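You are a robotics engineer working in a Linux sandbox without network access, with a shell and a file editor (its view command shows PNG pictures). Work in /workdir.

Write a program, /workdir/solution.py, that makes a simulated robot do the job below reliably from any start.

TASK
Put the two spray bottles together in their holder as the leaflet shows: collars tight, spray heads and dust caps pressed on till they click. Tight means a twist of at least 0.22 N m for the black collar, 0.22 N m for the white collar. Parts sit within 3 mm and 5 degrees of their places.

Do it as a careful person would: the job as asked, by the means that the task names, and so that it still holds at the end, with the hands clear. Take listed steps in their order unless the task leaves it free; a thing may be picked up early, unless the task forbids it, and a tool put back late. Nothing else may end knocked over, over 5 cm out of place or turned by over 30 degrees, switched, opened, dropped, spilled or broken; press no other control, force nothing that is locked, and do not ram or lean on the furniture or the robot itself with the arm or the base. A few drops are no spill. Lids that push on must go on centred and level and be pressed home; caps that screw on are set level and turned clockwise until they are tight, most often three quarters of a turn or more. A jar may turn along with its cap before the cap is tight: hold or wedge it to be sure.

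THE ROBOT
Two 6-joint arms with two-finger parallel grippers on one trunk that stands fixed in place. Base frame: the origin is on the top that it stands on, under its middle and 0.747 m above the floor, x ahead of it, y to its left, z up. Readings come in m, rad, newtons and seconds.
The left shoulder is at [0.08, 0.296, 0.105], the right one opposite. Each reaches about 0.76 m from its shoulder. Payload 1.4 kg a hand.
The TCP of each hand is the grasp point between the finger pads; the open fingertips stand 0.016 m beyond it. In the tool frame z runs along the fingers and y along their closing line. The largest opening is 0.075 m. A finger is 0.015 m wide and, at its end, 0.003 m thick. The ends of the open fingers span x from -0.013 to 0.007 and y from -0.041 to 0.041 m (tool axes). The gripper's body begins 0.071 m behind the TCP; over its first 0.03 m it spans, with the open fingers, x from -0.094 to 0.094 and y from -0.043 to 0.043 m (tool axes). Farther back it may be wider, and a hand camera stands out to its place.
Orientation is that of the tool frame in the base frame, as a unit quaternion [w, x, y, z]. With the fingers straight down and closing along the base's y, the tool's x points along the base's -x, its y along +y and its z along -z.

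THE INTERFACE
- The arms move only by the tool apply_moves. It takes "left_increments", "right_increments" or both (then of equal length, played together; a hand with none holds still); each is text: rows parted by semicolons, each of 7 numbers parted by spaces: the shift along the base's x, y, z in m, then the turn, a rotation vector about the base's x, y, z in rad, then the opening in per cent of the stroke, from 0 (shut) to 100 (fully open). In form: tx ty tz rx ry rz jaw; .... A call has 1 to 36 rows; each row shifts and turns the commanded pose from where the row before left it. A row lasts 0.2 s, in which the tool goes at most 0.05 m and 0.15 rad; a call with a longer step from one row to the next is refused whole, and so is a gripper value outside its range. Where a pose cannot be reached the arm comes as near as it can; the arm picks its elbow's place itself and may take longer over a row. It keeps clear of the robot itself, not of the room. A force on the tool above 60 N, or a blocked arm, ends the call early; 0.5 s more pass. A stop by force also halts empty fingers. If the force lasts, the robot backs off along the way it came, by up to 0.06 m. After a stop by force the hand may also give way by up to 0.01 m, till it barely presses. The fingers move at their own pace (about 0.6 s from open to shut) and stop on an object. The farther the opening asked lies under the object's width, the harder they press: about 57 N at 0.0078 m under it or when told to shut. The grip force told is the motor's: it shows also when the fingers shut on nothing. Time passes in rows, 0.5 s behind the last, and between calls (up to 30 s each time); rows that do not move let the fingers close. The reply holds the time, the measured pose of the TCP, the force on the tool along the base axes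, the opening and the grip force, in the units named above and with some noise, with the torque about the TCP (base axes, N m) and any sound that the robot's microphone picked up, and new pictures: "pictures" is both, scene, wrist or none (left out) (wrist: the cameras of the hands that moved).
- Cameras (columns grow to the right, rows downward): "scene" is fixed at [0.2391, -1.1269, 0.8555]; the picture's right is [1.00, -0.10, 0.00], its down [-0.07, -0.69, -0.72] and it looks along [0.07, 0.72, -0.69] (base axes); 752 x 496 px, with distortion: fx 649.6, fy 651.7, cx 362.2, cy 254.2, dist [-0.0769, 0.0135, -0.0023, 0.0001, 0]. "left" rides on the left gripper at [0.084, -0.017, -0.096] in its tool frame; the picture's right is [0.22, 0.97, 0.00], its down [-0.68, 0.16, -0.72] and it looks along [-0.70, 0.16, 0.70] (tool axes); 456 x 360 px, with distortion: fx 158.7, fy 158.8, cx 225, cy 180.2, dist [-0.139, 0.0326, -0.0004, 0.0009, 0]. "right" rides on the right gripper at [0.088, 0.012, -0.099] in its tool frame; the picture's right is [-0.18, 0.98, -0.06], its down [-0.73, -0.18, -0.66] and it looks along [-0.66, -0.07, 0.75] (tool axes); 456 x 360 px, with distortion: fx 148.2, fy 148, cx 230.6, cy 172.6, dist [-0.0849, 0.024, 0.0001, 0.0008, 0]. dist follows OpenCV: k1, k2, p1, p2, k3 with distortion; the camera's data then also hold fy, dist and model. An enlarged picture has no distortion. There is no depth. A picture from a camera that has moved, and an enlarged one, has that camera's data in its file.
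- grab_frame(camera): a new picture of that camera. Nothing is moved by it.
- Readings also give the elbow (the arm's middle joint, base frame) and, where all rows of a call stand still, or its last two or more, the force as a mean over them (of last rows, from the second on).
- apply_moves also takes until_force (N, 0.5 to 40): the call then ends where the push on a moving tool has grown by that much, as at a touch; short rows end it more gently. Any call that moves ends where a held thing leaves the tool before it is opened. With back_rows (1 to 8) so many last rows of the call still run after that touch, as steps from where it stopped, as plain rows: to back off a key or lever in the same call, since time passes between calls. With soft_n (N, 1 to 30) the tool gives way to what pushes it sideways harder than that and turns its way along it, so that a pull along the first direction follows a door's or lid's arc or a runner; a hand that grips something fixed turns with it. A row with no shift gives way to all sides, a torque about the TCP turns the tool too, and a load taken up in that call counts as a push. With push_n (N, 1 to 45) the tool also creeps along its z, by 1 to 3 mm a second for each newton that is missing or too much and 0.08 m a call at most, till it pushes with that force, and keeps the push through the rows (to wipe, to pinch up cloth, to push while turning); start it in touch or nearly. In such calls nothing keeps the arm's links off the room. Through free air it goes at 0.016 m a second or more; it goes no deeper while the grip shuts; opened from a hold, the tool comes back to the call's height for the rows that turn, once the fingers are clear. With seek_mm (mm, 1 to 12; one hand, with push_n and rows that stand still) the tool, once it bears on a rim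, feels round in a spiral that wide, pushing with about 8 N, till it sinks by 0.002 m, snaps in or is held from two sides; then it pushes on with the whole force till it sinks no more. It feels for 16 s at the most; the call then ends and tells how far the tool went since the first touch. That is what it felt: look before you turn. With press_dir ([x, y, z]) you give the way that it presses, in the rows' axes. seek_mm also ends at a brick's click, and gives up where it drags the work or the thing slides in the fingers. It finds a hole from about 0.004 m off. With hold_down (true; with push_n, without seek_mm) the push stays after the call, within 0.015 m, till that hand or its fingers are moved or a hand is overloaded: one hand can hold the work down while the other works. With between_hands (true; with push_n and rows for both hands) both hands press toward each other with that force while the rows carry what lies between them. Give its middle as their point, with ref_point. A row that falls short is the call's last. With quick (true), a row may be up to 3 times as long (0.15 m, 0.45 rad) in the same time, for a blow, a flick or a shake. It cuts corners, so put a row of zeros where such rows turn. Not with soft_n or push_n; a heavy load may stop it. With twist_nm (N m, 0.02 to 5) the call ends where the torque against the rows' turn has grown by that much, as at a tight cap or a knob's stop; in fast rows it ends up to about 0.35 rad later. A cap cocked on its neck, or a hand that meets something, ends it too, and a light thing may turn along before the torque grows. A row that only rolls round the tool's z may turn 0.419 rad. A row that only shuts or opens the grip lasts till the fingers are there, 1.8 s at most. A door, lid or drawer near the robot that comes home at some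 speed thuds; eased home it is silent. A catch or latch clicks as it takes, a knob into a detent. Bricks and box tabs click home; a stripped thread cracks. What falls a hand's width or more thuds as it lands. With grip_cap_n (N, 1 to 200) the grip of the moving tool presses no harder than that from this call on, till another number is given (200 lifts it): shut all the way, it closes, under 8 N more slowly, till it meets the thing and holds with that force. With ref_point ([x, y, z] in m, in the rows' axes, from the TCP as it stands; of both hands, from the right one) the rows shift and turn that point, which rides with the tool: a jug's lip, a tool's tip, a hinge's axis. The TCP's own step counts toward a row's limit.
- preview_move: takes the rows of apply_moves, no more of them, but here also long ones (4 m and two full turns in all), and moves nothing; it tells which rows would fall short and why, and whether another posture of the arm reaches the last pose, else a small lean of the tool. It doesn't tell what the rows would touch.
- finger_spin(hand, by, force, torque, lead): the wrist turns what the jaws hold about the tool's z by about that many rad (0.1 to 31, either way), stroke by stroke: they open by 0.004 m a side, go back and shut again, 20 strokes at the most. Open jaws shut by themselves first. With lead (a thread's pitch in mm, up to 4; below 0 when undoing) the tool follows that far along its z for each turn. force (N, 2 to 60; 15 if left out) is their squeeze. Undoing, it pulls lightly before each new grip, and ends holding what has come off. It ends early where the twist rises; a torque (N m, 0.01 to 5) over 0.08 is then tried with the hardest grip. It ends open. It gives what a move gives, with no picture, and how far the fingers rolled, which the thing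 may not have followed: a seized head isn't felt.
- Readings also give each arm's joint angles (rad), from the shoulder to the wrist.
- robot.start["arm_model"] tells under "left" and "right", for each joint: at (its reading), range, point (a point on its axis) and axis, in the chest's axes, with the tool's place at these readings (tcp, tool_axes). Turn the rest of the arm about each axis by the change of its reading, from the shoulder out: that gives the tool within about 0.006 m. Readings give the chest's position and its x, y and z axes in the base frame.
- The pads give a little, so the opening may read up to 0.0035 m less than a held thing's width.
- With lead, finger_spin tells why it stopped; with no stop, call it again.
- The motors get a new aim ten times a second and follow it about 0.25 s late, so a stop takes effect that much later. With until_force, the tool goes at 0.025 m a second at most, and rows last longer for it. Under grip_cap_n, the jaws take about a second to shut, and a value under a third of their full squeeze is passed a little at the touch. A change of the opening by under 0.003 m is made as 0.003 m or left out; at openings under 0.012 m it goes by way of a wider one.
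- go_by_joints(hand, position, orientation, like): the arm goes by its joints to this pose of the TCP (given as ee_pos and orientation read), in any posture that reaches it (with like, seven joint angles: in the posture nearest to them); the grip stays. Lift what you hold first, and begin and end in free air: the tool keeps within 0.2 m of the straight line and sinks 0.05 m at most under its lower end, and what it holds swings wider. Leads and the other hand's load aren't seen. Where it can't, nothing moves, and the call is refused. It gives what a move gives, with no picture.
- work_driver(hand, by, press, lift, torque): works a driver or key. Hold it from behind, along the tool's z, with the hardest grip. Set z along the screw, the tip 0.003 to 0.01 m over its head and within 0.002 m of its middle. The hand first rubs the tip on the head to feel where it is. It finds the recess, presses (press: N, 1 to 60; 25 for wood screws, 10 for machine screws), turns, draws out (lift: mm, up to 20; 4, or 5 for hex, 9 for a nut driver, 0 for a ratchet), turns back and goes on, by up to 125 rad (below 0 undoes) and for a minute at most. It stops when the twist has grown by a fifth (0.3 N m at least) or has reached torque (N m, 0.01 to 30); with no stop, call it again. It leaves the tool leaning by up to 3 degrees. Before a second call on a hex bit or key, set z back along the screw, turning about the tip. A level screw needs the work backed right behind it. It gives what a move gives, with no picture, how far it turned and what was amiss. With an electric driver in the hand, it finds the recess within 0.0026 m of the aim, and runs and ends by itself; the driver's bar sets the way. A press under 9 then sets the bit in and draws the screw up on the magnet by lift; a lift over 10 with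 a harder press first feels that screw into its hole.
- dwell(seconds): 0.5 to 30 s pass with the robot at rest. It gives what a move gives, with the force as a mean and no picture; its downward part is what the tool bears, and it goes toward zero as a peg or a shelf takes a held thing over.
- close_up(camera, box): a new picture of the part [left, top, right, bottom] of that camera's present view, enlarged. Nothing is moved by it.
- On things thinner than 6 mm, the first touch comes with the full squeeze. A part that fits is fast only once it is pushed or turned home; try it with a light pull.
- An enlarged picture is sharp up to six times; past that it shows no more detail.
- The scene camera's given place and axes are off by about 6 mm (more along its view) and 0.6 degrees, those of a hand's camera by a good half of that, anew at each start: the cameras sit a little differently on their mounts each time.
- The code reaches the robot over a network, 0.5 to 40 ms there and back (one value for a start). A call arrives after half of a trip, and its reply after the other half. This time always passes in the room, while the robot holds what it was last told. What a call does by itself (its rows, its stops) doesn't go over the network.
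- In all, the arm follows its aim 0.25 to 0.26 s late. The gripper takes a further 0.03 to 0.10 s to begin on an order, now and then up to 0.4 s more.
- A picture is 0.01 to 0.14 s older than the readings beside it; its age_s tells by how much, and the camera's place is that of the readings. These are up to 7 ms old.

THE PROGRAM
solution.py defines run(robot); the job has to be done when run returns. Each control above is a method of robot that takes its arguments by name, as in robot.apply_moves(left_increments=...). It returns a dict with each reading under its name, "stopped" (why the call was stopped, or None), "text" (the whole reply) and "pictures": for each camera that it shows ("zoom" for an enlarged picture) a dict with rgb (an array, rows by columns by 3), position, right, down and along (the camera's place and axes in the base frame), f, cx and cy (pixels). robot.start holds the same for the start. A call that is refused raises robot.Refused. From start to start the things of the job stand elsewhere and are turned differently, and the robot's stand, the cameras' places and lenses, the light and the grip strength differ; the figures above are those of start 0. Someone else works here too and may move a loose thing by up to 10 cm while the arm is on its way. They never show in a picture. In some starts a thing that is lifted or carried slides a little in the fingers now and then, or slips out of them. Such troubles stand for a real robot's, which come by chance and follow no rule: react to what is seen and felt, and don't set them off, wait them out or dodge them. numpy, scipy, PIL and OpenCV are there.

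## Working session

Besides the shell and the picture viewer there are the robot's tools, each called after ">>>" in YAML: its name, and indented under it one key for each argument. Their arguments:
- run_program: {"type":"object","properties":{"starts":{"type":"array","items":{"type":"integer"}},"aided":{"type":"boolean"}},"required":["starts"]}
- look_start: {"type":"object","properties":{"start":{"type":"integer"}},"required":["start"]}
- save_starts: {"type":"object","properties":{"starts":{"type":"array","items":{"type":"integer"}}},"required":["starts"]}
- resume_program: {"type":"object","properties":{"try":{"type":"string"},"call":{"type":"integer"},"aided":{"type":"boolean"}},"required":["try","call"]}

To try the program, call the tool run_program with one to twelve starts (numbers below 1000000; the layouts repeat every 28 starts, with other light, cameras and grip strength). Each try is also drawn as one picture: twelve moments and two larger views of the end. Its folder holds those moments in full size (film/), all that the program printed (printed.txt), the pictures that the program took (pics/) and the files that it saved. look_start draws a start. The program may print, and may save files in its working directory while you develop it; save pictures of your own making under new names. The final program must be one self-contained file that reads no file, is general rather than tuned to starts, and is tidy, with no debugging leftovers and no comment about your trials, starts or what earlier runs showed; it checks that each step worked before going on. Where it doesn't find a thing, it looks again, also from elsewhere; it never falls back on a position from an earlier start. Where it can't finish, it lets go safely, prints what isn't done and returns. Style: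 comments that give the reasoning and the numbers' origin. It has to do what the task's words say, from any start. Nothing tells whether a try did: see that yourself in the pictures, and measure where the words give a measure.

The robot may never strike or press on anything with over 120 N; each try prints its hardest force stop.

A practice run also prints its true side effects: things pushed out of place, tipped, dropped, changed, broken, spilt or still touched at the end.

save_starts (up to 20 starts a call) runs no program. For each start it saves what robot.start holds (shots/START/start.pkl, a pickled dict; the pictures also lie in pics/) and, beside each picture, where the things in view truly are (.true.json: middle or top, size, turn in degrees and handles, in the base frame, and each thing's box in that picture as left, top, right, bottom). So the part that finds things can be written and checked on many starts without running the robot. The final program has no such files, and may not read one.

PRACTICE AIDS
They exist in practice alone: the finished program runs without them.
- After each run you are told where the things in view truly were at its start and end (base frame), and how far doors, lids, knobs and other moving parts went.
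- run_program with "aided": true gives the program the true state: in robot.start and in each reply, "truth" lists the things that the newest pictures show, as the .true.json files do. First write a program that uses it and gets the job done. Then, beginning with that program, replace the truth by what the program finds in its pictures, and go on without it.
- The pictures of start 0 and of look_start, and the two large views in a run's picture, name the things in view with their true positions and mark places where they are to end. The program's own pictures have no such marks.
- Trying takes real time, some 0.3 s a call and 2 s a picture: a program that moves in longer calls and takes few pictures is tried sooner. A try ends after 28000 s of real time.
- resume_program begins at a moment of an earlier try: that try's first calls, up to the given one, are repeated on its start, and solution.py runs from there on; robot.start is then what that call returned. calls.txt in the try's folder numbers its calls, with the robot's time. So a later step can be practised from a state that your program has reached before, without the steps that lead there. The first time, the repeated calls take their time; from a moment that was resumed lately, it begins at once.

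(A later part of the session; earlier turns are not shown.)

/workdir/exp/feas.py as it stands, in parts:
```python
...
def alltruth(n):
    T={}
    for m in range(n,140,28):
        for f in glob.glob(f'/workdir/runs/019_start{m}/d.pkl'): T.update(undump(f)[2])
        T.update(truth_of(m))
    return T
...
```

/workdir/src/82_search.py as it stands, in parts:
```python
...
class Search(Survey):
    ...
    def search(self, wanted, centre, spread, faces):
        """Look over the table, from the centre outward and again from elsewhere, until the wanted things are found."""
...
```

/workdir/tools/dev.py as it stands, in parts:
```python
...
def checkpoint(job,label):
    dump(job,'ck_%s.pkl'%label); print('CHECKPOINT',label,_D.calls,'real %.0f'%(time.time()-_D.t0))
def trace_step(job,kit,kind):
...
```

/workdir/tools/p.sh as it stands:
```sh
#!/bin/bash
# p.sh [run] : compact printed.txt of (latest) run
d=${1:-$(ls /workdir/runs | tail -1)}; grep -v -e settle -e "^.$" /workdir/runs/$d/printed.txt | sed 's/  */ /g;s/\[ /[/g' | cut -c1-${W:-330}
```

>>> run_program:
  starts: [8,16,15,20]
  aided: true

```text
start 8: the program ran to its end; ended at 2480 s after 2870 calls; force stops 0; side effects: none; picture: runs/033_start8/film.png
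truly, at the start (base frame, m): amber glass bottle middle [0.29, -0.251, 0.036], turned 67.0 degrees; black spray pump middle [0.544, -0.414, 0.051], turned 13.0 degrees; blue glass bottle middle [0.431, -0.306, 0.036], turned 78.0 degrees; white spray pump middle [0.499, -0.378, 0.051], turned 38.0 degrees; black collar middle [0.238, -0.326, 0.001], turned 161.0 degrees; black spray head middle [0.255, -0.428, -0.002], turned -52.0 degrees; grey dust cap middle [0.479, -0.213, 0.003], turned -29.0 degrees; white collar middle [0.434, -0.438, 0.001], turned 13.0 degrees; white spray head middle [0.382, -0.544, -0.002], turned 159.0 degrees; clear dust cap middle [0.399, -0.492, 0.003], turned -132.0 degrees; pump rack middle [0.521, -0.396, 0.035], turned -39.0 degrees; leaflet middle [0.495, -0.061, 0.123], turned -31.0 degrees
truly, at the end (base frame, m): amber glass bottle middle [0.326, -0.34, 0.044], turned 47.0 degrees; black spray pump middle [0.249, -0.114, -0.002], turned 15.0 degrees; blue glass bottle middle [0.381, -0.377, 0.044], turned 149.0 degrees; white spray pump middle [0.381, -0.378, 0.06], turned -171.0 degrees; black collar middle [0.238, -0.326, 0.001], turned 161.0 degrees; black spray head middle [0.255, -0.428, -0.002], turned -52.0 degrees; grey dust cap middle [0.479, -0.213, 0.003], turned -29.0 degrees; white collar middle [0.381, -0.377, 0.089], turned 65.0 degrees; white spray head middle [0.381, -0.378, 0.114], turned -172.0 degrees; clear dust cap middle [0.381, -0.377, 0.111], turned 164.0 degrees; pump rack middle [0.521, -0.396, 0.035], turned -39.0 degrees; leaflet middle [0.495, -0.061, 0.123], turned -31.0 degrees

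start 16: the program ran to its end; ended at 5394 s after 4308 calls; force stops 0; side effects: none; picture: runs/033_start16/film.png
truly, at the start (base frame, m): amber glass bottle middle [0.348, -0.19, 0.038], turned -136.0 degrees; black spray pump middle [0.431, -0.286, 0.053], turned 117.0 degrees; blue glass bottle middle [0.171, -0.187, 0.038], turned -16.0 degrees; white spray pump middle [0.474, -0.322, 0.053], turned -52.0 degrees; black collar middle [0.073, -0.166, 0.004], turned -131.0 degrees; black spray head middle [0.33, -0.386, 0.001], turned -133.0 degrees; grey dust cap middle [0.494, -0.568, 0.006], turned -22.0 degrees; white spray head middle [0.44, -0.209, 0.001], turned 64.0 degrees; clear dust cap middle [0.131, -0.387, 0.006], turned -34.0 degrees; pump rack middle [0.452, -0.304, 0.037], turned -40.0 degrees; leaflet middle [0.455, -0.06, 0.122], turned -40.0 degrees
truly, at the end (base frame, m): amber glass bottle middle [0.244, -0.272, 0.046], turned 4.0 degrees; blue glass bottle middle [0.291, -0.314, 0.046], turned 79.0 degrees; black collar middle [0.244, -0.272, 0.09], turned 178.0 degrees; grey dust cap middle [0.244, -0.272, 0.111], turned 170.0 degrees; white collar middle [0.291, -0.314, 0.09], turned -73.0 degrees; white spray head middle [0.29, -0.315, 0.114], turned -24.0 degrees; clear dust cap middle [0.291, -0.314, 0.112], turned 168.0 degrees; leaflet middle [0.468, -0.055, 0.122], turned -44.0 degrees

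start 15: the program ran to its end; ended at 1495 s after 1313 calls; force stops 0; side effects: none; picture: runs/033_start15/film.png
truly, at the start (base frame, m): amber glass bottle middle [0.272, -0.115, 0.038], turned -51.0 degrees; black spray pump middle [0.396, -0.473, 0.054], turned -89.0 degrees; blue glass bottle middle [0.156, -0.239, 0.038], turned -53.0 degrees; white spray pump middle [0.395, -0.413, 0.054], turned -163.0 degrees; black collar middle [0.171, -0.497, 0.002], turned -68.0 degrees; black spray head middle [0.377, -0.296, -0.001], turned 147.0 degrees; grey dust cap middle [0.321, -0.283, 0.005], turned 57.0 degrees; white collar middle [0.069, -0.152, 0.002], turned -103.0 degrees; white spray head middle [0.362, -0.577, -0.001], turned -169.0 degrees; clear dust cap middle [0.39, -0.702, 0.005], turned 134.0 degrees; pump rack middle [0.396, -0.443, 0.037], turned -89.0 degrees
truly, at the end (base frame, m): amber glass bottle middle [0.222, -0.304, 0.046], turned -112.0 degrees; black spray pump middle [0.223, -0.304, 0.064], turned -45.0 degrees; blue glass bottle middle [0.175, -0.177, 0.014], turned 89.0 degrees; black collar middle [0.222, -0.304, 0.093], turned -9.0 degrees; black spray head middle [0.377, -0.296, -0.001], turned 147.0 degrees; grey dust cap middle [0.33, -0.287, 0.005], turned -29.0 degrees; white collar middle [0.121, -0.177, 0.013], turned 90.0 degrees; white spray head middle [0.362, -0.577, -0.001], turned -169.0 degrees; clear dust cap middle [0.39, -0.702, 0.005], turned 134.0 degrees; leaflet middle [0.56, -0.2, 0.119], turned -58.0 degrees

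start 20: the program ran to its end; ended at 1541 s after 1369 calls; force stops 0; side effects: none; picture: runs/033_start20/film.png
truly, at the start (base frame, m): amber glass bottle middle [0.361, -0.181, 0.034], turned -134.0 degrees; black spray pump middle [0.511, -0.486, 0.048], turned 176.0 degrees; blue glass bottle middle [0.242, -0.411, 0.034], turned 42.0 degrees; white spray pump middle [0.464, -0.456, 0.048], turned -93.0 degrees; black collar middle [0.283, -0.479, 0.0], turned 145.0 degrees; black spray head middle [0.148, -0.287, -0.003], turned -145.0 degrees; grey dust cap middle [0.342, -0.558, 0.003], turned -38.0 degrees; white collar middle [0.582, -0.459, 0.0], turned -128.0 degrees; white spray head middle [0.477, -0.394, -0.003], turned 68.0 degrees; clear dust cap middle [0.224, -0.475, 0.003], turned -155.0 degrees; pump rack middle [0.487, -0.471, 0.033], turned -33.0 degrees
truly, at the end (base frame, m): amber glass bottle middle [0.306, -0.307, 0.041], turned -79.0 degrees; blue glass bottle middle [0.355, -0.346, 0.041], turned -2.0 degrees; white spray pump middle [0.355, -0.346, 0.058], turned -29.0 degrees; black collar middle [0.306, -0.307, 0.085], turned -162.0 degrees; grey dust cap middle [0.306, -0.307, 0.106], turned 148.0 degrees; white collar middle [0.355, -0.346, 0.085], turned 86.0 degrees; white spray head middle [0.355, -0.346, 0.109], turned 8.0 degrees; clear dust cap middle [0.355, -0.346, 0.106], turned 166.0 degrees; pump rack middle [0.487, -0.471, 0.033], turned -33.0 degrees; leaflet middle [0.602, -0.154, 0.121], turned -53.0 degrees
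```

```bash
cd /workdir; cat > tools/sum.py <<'E'
import sys,re,glob
# sum.py RUN... : one token per step, troubles in full
for pat in sys.argv[1:]:
  for d in sorted(glob.glob('/workdir/runs/%s*'%pat)) if '_' not in pat else ['/workdir/runs/'+pat]:
    o=[];last='';prev=0
    for l in open(d+'/printed.txt'):
        l=re.sub(' +',' ',l.rstrip());w=l.split()
        if not w: continue
        if w[0]=='CHECKPOINT': o.append(' '+w[1].replace('bottle','B').replace('pump','P').replace('collar','C').replace('head','H').replace('cap','K'))
        elif w[0][0]!='#':
            m=re.search(r'turned with ([\d.]+)',l)
            o.append('[T%s]'%m.group(1) if m else ' <%s>'%re.sub(r'^\w+ \w+: |; the commanded.*|stopped in row \d+ |the ','',l)[:90])
        elif w[1]=='LEFT': o.append('.')
        elif w[1]=='scan': o.append('s')
        elif w[1]=='draw': o.append('D')
        elif w[1]=='plan': o.append('(%s%s%s)'%(w[4][0],w[8],'' if w[6]=='1' else '>'))
        elif w[1]=='>>' and 'heard' in l: last=re.search(r'heard: (\w+)',l).group(1);o.append('!'+last[:2])
        elif w[1]=='press' and last=='snap': o.append(w[2]);last=''
    print(d.split('/')[-1],''.join(o),'\n')
E
python tools/sum.py 033
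```

```text
033_start15 sss B0_107(r5). B1_143(r5). P0_180(r20). P1_241(r25). C0_302(r15).[T0.36] B0_447. C1_468(r10) <white collar is not seen in hand> B1_525sssssss(r75>)sssssssssssssssssss <not found: blue bottle> B1_1068ssssssssssssssssss <not found: blue bottle> <CRASH Traceback (most recent call last):> < File "solution.py", line 2440, in assemble> < if self.fit(kit, kind):> < ~~~~~~~~^^^^^^^^^^^> < File "solution.py", line 2379, in fit> < self.fetch(part, self.seat(kit, kind))> < ~~~~~~~~~~^^^^^^^^^^^^^^^^^^^^^^^^^^^^> < File "solution.py", line 2042, in fetch> < self.track_down(part)> < ~~~~~~~~~~~~~~~^^^^^^> < File "solution.py", line 1923, in track_down> < self.search([part], place, 0.09, ALL_FACES)> < ~~~~~~~~~~~^^^^^^^^^^^^^^^^^^^^^^^^^^^^^^^^> < File "solution.py", line 1686, in search> < raise Trouble("not found: " + ", ".join(lost))> <<run_path>.Trouble: not found: blue bottle> <During handling of above exception, another exception occurred:> <Traceback (most recent call last):> < File "solution.py", line 2536, in run> < try: f(Spy(robot))> < ~^^^^^^^^^^^^> < File "solution.py", line 2457, in run> < job.assemble()> < ~~~~~~~~~~~~^^> < File "solution.py", line 2449, in assemble> < self.free_hand()> < ~~~~~~~~~~~~~~^^> < File "solution.py", line 2410, in free_hand> < arm.rise(0.14)> < ~~~~~~~~^^^^^^> < File "solution.py", line 1159, in rise> < if clearance(way) < 0.015:> < ~~~~~~~~~^^^^^> < File "solution.py", line 1154, in clearance> < _, centres, radii = self.balls(np.array(way[1:]), self.opening)> < ~~~~~~~~~~^^^^^^^^^^^^^^^^^^^^^^^^^^^^^^^^^> < File "solution.py", line 1047, in balls> < F = [self.calibration.stand @ frame for frame in self.links.frames(q)]> < ~~~~~~~~~~~~~~~~~^^^> < File "solution.py", line 142, in frames> < R1 = about(2, q[..., 0])> <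 ~^^^^^^^^> <IndexError: index 0 is out of bounds for axis 0 with size 0> <real 2067 cpu 724> 

033_start16 sssssssss B0_203(r0). B1_243(r0). P0_282(r20). P1_348(r20). C0_410(r0)..[T0.39] B0_594. C1_619(r5). <a pose is out of reach> B1_827(r5). C1_869(r5)[T0.49] B1_921.. H0_959(r10)........!sn36 H1_1173sssssssssssssssD < [-0.87 -0.49 0.03 -0.21]> < [ 0.04 -0.12 -0.99 0.02]> < [ 0. 0. 0. 1. ]] [ 0.38 -0.21 0.02]>s(r5)........ <white head has not clicked> H1_1646!sn36 K0_1674(r110>)(r55)..!sn18 K1_1794sssss(r55). <there is no clear way for right arm> B0_1909ssssssssssssssssss <not found: amber bottle> B0_1932ssssssssssssssssss <not found: amber bottle> B0_1952ssssssssssssssssss <not found: amber bottle> B0_1972ssssssssssssssssss <not found: amber bottle> B0_1992ssssssssssssssssss <not found: amber bottle> B0_2298ssssssssssssssssss <not found: amber bottle> B1_2583ssssssssssssssssss <not found: blue bottle> B1_2862ssssssssssssssssss <not found: blue bottle> B1_3152ssssssssssssssssss <not found: blue bottle> B1_3430ssssssssssssssssss <not found: blue bottle> B1_3733ssssssssssssssssss <not found: blue bottle> B1_4008ssssssssssssssssss <not found: blue bottle> <amber bottle, blue bottle, clear cap> <real 7238 cpu 2923> 

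033_start20 sss B0_116(r0). B1_155(r0). P0_192(r30). P1_253(r20). C0_310(r0)...[T0.37] B0_491. C1_515(r-10).[T0.39] B1_681. H0_707(r-30).......!sn18. H1_875(r5)!sn9. K0_915ssss(r75)...!sn9 K1_1080ssss <clear cap is not found> K1_1146sssssssss <clear cap is not found> K1_1280s(r55)..!sn9 <Both spray bottles are together.> <real 2049 cpu 286> 

033_start8 sss B0_115(r5). B1_155(r5). P0_195(r40) <black pump is not seen in hand> P0_268sssssssssssssssssssssssssss <not found: black pump> P0_719ssssssssssssssssss <not found: black pump> P0_993sssssssssssssssssssssssssssssssssssssssssssssssssssssss <not found: black pump> P0_1845ssssssssssssssssss <not found: black pump> P0_2135ssssssssssssssssss <not found: black pump> P1_2440(r30). C1_2499(r10).[T0.34] B1_2647. H1_2673(r10)!sn9. K1_2714ssss(r60)..!sn15 <black pump, black collar, black head, grey cap> <real 3372 cpu 1176> 
```

```bash
cd /workdir
cat > tools/seg.sh <<'E'
#!/bin/bash
# seg.sh run from to : log lines between call numbers, without lower/twist
W=${W:-170} /workdir/tools/p.sh $1 | awk -v a=$2 -v b=$3 '/^#/{n=substr($1,2)+0} n>=a&&n<=b' | grep -v -E "^#[0-9]+ (${X:-lower|twist}) "
E
chmod +x tools/seg.sh; sed -i 's/        if not w: continue/        if not w or l[0]==" ": continue/' tools/sum.py; tools/seg.sh 033_start8 195 300 | head -40; tools/seg.sh 033_start15 468 530
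```

```text
#195 see blue bottle [f44 s0.56 sh0.77 su0.4] [0.24 -0.11 0.77 -1.31] [394.06 -376.16 8.78]
CHECKPOINT pump0_195 195 real 209
#197 see black pump [f45 s0.75 sh0.58 su0.8] [0.45 -0.91 1.59 -0.54] [557.5 -412.9 89.68]
#197 lead 0.000
#197 plan black pump right goal 1 tilt 40 w 0.012 costs [0.13 0.15 0.5 0. ] play 0.012
#199 see black pump [f46 s0.68 sh0.57 su0.3] [0.22 0.64 -0.3 -0.03] [557.71 -412.26 89.38]
#206 see black pump [f47 s0.66 sh0.56 su0.4] [-0.01 0.45 0.37 0.6 ] [557.71 -411.81 89.75]
#214 held black pump [f48 s0.55 sh0.37 su0.4] [-0.15 -0.2 -0.03 -0.56 -9.05 0.49] w 10.700
#217 held black pump [f49 s0.68 sh0.82 su0.7] [-0.17 -0.09 0.16 3.27 -18.19 -2.65] w 10.700
#218 see amber bottle [f50 s0.52 sh0.76 su0.6] [-0.31 0.1 -0.56 0.21] [340.32 -337.11 8.27]
#241 held black pump [f51 s0.61 sh0.54 su0.3] [-0.03 0.04 0.05 2.11 2.88 -1.69] w 10.700
#242 see amber bottle [f52 s0.48 sh0.70 su0.5] [0.7 -0.51 -0.54 0.53] [341.02 -337.62 7.73]
#259 held black pump [f53 s0.28 sh0.46 su1.2] [2.97 0.5 -3.45 6.46 75.54 -6.12] w 10.700
black pump: the black pump is not seen in the hand
#259 TROUBLE TRUE [0.329, -0.34, 0.061] z[0.008, 0.113] yaw 17 tilt 0
#262 >> apply_moves stopped in row 16 (right hand): the held thing left the tool; the commanded pose is now the measured one
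#265 see amber bottle None
#267 see amber bottle [f54 s0.62 sh0.77 su0.3] [-1.08 -0.41 0.59 -1.33] [340.09 -337.5 8.6 ]
#268 see blue bottle [f55 s0.57 sh0.77 su0.5] [0.68 -0.7 0.92 -1.82] [394.5 -376.75 8.93]
CHECKPOINT pump0_268 268 real 271
#271 pump None
#285 scan 0 ['black pump']
#289 pump [f57 s0.09 sh0.57 su0.2]
#290 is white pump [f59 s0.57 sh1.00 su2.9]
#297 is white pump [f60 s0.71 sh0.98 su1.1]
#468 see amber bottle [f93 s0.52 sh0.83 su0.3] [0.88 -0.5 0.55 -2.81] [222.12 -306.13 8.79]
CHECKPOINT collar1_468 468 real 659
#470 see white collar [f94 s0.58 sh1.00 su0.4] [-0.92 -0.5 -0.7 -0.21] [f95 s0.32 sh1.00 su3.0] [-0.84 -0.51 -5.95 2.84] [69.31 -154. 0.1 ]
#470 lead 0.175
#470 plan white collar right goal 1 tilt 10 w 0.028 costs [0.25 0.12 0.24 0. ] play 0.012
#472 see white collar [f96 s0.58 sh1.00 su0.9] [0.8 0.24 -0.86 0.4 ] [70.12 -153.76 -0.75]
#475 see white collar [f97 s0.52 sh1.00 su0.1] [0.45 0.02 -0.07 -0.33] [70.57 -153.75 -0.82]
#479 held white collar [f98 s0.47 sh0.83 su0.7] [0. -0.18 -0.36 1.86 2.53 -0.32] w 28.100
#482 held white collar [f99 s0.46 sh0.83 su0.5] [0.16 0.02 -0.24 1.16 -3.5 -0.2 ] w 28.100
#483 see blue bottle [f100 s0.47 sh0.58 su0.7] [0.03 0.58 0.66 -1.38] [262.26 -359.82 8.49]
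#484 see white pump [f101 s0.58 sh0.49 su0.2] [0.33 -0.14 0.17 -0.6 ] [261.41 -360.66 102.03]
#499 held white collar [f102 s0.38 sh0.78 su1.2] [0.15 0.09 -0.24 -0.62 42.94 0.14] w 28.100
white collar: the white collar is not seen in the hand
#499 TROUBLE TRUE [0.262, -0.358, 0.1] z[0.089, 0.11] yaw -133 tilt 0
#503 held white collar [f103 s0.15 sh0.82 su1.2] [-0.86 0.43 -3.94 8.35 -129.81 -0.99] w 27.500
#520 see amber bottle [f104 s0.37 sh0.52 su1.0] [2.21 -1.46 -1.91 1.14] [223.45 -307.1 6.33]
#521 see blue bottle [f105 s0.08 sh0.18 su0.5] [-13.65 8.4 -0.08 0. ] [247.87 -351.25 8.17]
#523 see blue bottle [f106 s0.08 sh0.60 su0.9] [-7.98 -6.58 -1.76 -0.07] [253.54 -366.23 6.49]
#525 see blue bottle [f107 s0.07 sh0.77 su0.4] [11.98 -5.73 0.09 -0.05] [273.5 -365.38 8.33]
CHECKPOINT bottle1_525 525 real 735
#529 pump None
#530 pump [f108 s0.16 sh0.23 su0.2]
```

```bash
cd /workdir && wc -l src/*.py exp/*.py tools/*
```

```text
   109 src/10_geometry.py
    82 src/20_kinematics.py
   263 src/30_shapes.py
   217 src/40_fitting.py
    82 src/50_calibration.py
   177 src/60_hand.py
   248 src/70_planner.py
   182 src/75_finding.py
   180 src/80_survey.py
   148 src/82_search.py
   162 src/84_grasping.py
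   203 src/85_handling.py
    97 src/86_seating.py
   191 src/88_screwing.py
   125 src/90_assembly.py
     3 exp/cont.py
   117 exp/e1.py
    22 exp/e10.py
    19 exp/e2.py
    22 exp/e3.py
    21 exp/e4.py
    14 exp/e5.py
    27 exp/e6.py
    17 exp/e7.py
    19 exp/e8.py
    18 exp/e9.py
    32 exp/errmodel.py
    64 exp/exp1.py
    44 exp/feas.py
    24 exp/fingerfit.py
     1 exp/full.py
    17 exp/h1.py
    29 exp/holderfit.py
    10 exp/meet.py
    40 exp/partfit.py
   130 exp/phys.py
    13 exp/s1.py
    17 exp/s2.py
     8 exp/s3.py
    18 exp/s4.py
    31 exp/shapeopt.py
    42 exp/shapeopt2.py
    24 exp/t1.py
    12 exp/t2.py
    18 exp/t3.py
    13 exp/t4.py
    10 tools/build.py
    73 tools/dev.py
     4 tools/ed.py
    19 tools/lib.py
    24 tools/mock.py
    13 tools/mont.py
     3 tools/p.sh
     3 tools/seg.sh
    19 tools/sum.py
    21 tools/viz.py
     3 tools/x.sh
  3544 total
```

```bash
cd /workdir && cat src/90_assembly.py src/86_seating.py
```

```text
# ---------------------------------------------------------------------------------------------
# The job: the leaflet's steps in their order, each for both bottles, and each checked.
# ---------------------------------------------------------------------------------------------

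STEPS = ("bottle", "pump", "collar", "head", "cap")
MOST_TRIES = 6    # for one part


class Assembly(Screwing):
    def __init__(self, robot):
        super().__init__(robot)
        self.done, self.tries = set(), Counter()

    def is_seated(self, kit, kind):
        """Look whether a part is on its seat: from where the camera is, then from close by on two sides."""
        part = kit[kind]
        part.pose = self.seat(kit, kind)
        for side in (None, self.holder.pose[:3, 1], -self.holder.pose[:3, 1]):
            if side is not None:
                self.come_close(part, side)
            if self.measure(part, 0.005, 0.002):
                return True
        self.lose(part)
        return False

    def over_socket(self, kit, place):
        return place is not None and norm((place[:3, 3] - kit.socket)[:2]) < 0.015

    def fit(self, kit, kind):
        part = kit[kind]
        if kind == "collar":
            self.start_thread(kit)
            return self.tighten(kit)
        self.worker.clicked = False
        # A part that was left on its seat may only lack the press; if that fails as well, it is put on anew.
        if not self.over_socket(kit, part.pose) or is_small(part) and self.tries[part] % 2:
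            if part is not self.held:
                self.fetch(part, self.seat(kit, kind))
            place = self.insert(kit)
            self.release()
            part.pose = place
        if not is_small(part):
            return self.is_seated(kit, kind)
        if not self.worker.clicked:
            self.press_home(kit, part)
        return True

    def free_hand(self):
        """Leave the worker empty and raised. What it still holds is set down on the table, not dropped."""
        arm, part = self.worker, self.held
        if part:
            part.pose = None
            arm.grip(0)
            below = [kit for kit in self.kits if self.over_socket(kit, self.held_pose)]
            # Over a socket, fingers that have lost their part may have shut on what stands there.
            if self.grips_it() or arm.opening > 0.003 and not below:
                with suppress(Trouble):
                    if below:
                        arm.rise(0.12 + HOLDS[part.kind].lift)
                    self.set_down(self.free_places(part, 30, 0.3))
        if self.held:
            part.pose, self.held = self.held_pose, None
            arm.grip(self.width + 0.008)
            kit = next(kit for kit in self.kits if part in kit.values())
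            if self.over_socket(kit, part.pose):
                part.pose = self.seat(kit, part.kind)
            else:
                self.lose(part)
        arm.rise(0.14)

    def review(self):
        """See whether the bottles, and the pumps that nothing holds yet, are still in their places."""
        for kit in self.kits:
            for kind in ("bottle", "pump")[:1 if kit.turned else 2]:
                part = kit[kind]
                if part in self.done and not (kit["bottle"] in self.done and self.is_seated(kit, kind)):
                    self.done.discard(part)
                    self.lose(part)

    def next_step(self):
        """The first one that is not done. Those of a kit end at a part that has been given up."""
        first = [(kit, kind) for kit in self.kits for kind in [kind for kind in STEPS if kit[kind] not in self.done][:1]]
        return min(((kit, kind) for kit, kind in first if self.tries[kit[kind]] < MOST_TRIES),
                   key=lambda step: STEPS.index(step[1]), default=None)

    def prepare(self):
        self.find_holder()
        self.calibrate_worker()
        self.park(self.helper)
        self.sight_fingers(self.helper)
        self.take_stock()

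    def assemble(self):
        while step := self.next_step():
            kit, kind = step
            self.tries[kit[kind]] += 1
            trace_step(self, kit, kind)
            try:
                if self.fit(kit, kind):
                    self.done.add(kit[kind])
                    self.tries[kit[kind]] -= 1
                if not self.next_step():
                    self.review()
            except (Trouble, self.robot.Refused) as trouble:
                print(f"{kit[kind].name}: {trouble}")
                trace("TROUBLE", tru(kit[kind].name))
                with suppress(Trouble):
                    self.free_hand()
                    self.review()


def run(robot):
    job = Assembly(robot)
    try:
        job.prepare()
        job.assemble()
    except (Trouble, robot.Refused) as trouble:
        print(f"Cannot go on: {trouble}")
    with suppress(Trouble):
        job.free_hand()
        job.worker.rise(0.22)
    undone = [name for names in KITS for name in names if name not in {part.name for part in job.done}]
    print("Not done: " + ", ".join(undone) if undone else "Both spray bottles are together.")


# ---------------------------------------------------------------------------------------------
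# Putting parts onto their seats, and pressing heads and caps home.
# ---------------------------------------------------------------------------------------------

# How far above the bottle's bottom each part's origin ends, and the collar's where its thread begins.
RISES = {"pump": 0.0903, "collar": 0.087, "head": 0.1078, "cap": 0.094}
LEAD = 0.003 / (2 * math.pi)    # of the thread, per rad
THREAD = 15.0                   # rad from its beginning to tight
# A part that is held up by less than this has gone in: about half way to the rim on which it would stand otherwise.
GONE_IN = {"bottle": 0.004, "pump": 0.004, "collar": 0.0018, "head": 0.003, "cap": 0.0032}
# Where to try, in steps of the parts' play: along the camera's view, in which it errs most, and across.
PECKS = 0.0011 * np.array([(0, 0), (-1, 0), (1, 0), (0, 1), (0, -1), (-2, 0), (2, 0), (0, 0), (-1, 1), (1, -1), (-1, -1), (1, 1)])
PRESSING_POINT = np.array([0.004, 0, 0.015])    # where the shut fingertips bear, in the tool frame
HARDEST_PRESS = 45                              # N; push fits take up to 38


class Seating(Handling):
    def rise(self, kit, kind):
        return (RISES[kind] - (kind == "collar") * kit.turned * LEAD) * self.scale

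    def seat(self, kit, kind):
        return upright(kit.socket if kind == "bottle" else kit["bottle"].pose[:3, 3] + UP * self.rise(kit, kind))

    def take_aim(self, kit):
        """Measure the held part and what it goes onto from one posture, so that the arm's errors cancel."""
        part, bottle, pump = self.held, kit["bottle"], kit["pump"]
        self.measure_held()
        # After two tries the bottle has been looked at from elsewhere, and it is this view that is poor.
        if part is not bottle and not self.measure(bottle, 0.005) and self.tries[part] < 3:
            raise Trouble(f"the {bottle.name} is not seen in its socket")
        point = self.seat(kit, part.kind)[:3, 3]
        if part.kind == "collar" and pump.pose is not None and self.measure(pump, 0.004):
            point[:2] += 0.6 * (pump.pose[:2, 3] - point[:2])    # its flange may stand out over the neck
        return point

    def insert(self, kit, twist=0):
        """Take the held part down onto its seat. Where it lands on a rim, it is lifted and tried a little aside."""
        arm, part = self.worker, self.held
        height = lift = HOLDS[part.kind].lift
        place = self.bring([self.seat(kit, part.kind)], lift, twist)
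        place[:3, 3], arm.clicked = self.take_aim(kit), False
        if part.kind == "pump":    # once its tube is in, the neck is seen from much nearer
            height = 0.026 + arm.descend(shifted(place, UP * 0.026) @ inverse(self.grip), lift - 0.026)
            place[:3, 3] = self.take_aim(kit)
        along = unit((place[:3, 3] - (arm.tool @ arm.calibration.mount)[:3, 3]) * [1, 1, 0])
        for number, aside in enumerate(PECKS @ [along, np.cross(UP, along)]):
            far = 3 if height > 0.05 else 1    # the end of a pump's tube swings wider
            left = arm.descend(shifted(place, far * aside) @ inverse(self.grip), height)
            if part.kind == "head" and left < 0.008:    # it fits too closely to drop over the stem
                arm.grip(0, grip_cap_n=45)
                arm.press(carry(self.grip, part.shape.middle), 12 if number < 7 else 21)
            self.measure_held()
            trace("LEFT", part.name, left * 1e3, (self.held_pose - place)[:3, 3] * 1e3, aside * 1e3, arm.clicked)
            left = self.held_pose[2, 3] - place[2, 3]
            if left < GONE_IN[part.kind] * (1 + number / 20) or arm.clicked:
                return place
            height = left + 0.004
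            arm.pursue(shifted(arm.tool, UP * 0.004))
        arm.pursue(shifted(place, UP * lift) @ inverse(self.grip))
        raise Trouble(f"the {part.name} does not go in")

    def pressing_pose(self, part, top):
        """The arm, and its tool pose, that can best push down on the top of a part with the shut fingertips."""
        tilts = np.arange(5, 70, 5) * DEG
        turns = (SPINS[:, None, :3, :3] @ about(1, -tilts) @ FINGERS_DOWN).reshape(-1, 3, 3)
        tools = pose(turns, top) @ upright(-PRESSING_POINT)
        choices = []
        for arm in self.room.arms:
            q, loaded = arm.calibration.joints(tools), arm.bearing_down(tools, HARDEST_PRESS, PRESSING_POINT)
            # The less of the push the soft wrist has to bear, the truer it is.
            cost = self.awkwardness(arm, part, tools, 0, 0.02, 0.5) + 3 * norm(loaded - q) + (arm is not self.worker)
            cost = np.where(arm.slack(loaded) > 0, cost, np.inf)
            choices.append((cost.min(), arm, tools[cost.argmin()]))
        cost, arm, T = min(choices, key=lambda choice: choice[0])
        trace("pressing", cost, arm.side, arm.calibration.joints(T), T[:3, 2])
        if not np.isfinite(cost):
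            raise Trouble(f"neither arm can press on the {part.name}")
        return arm, T

    def press_home(self, kit, part):
        arm, T = self.pressing_pose(part, carry(self.seat(kit, part.kind), UP * part.shape.top))
        self.employ(arm)
        arm.asked_opening, arm.clicked = 0.0, False
        arm.travel(arm.calibration.joints(shifted(T, UP * 0.02)))
        before = self.seat(kit, part.kind)
        self.measure(kit["bottle"], 0.005)
        T = shifted(T, (self.seat(kit, part.kind) - before)[:3, 3])
        # Feel for it first: a push into thin air would be a lunge.
        height = arm.descend(shifted(T, -UP * 0.004), 0.016)
        trace("touch", height * 1e3 - 4)
        if height > 0.0015:
            arm.press(PRESSING_POINT, HARDEST_PRESS)
        arm.pursue(shifted(T, UP * 0.02))
        if not arm.clicked:
            raise Trouble(f"the {part.name} has not clicked")
```

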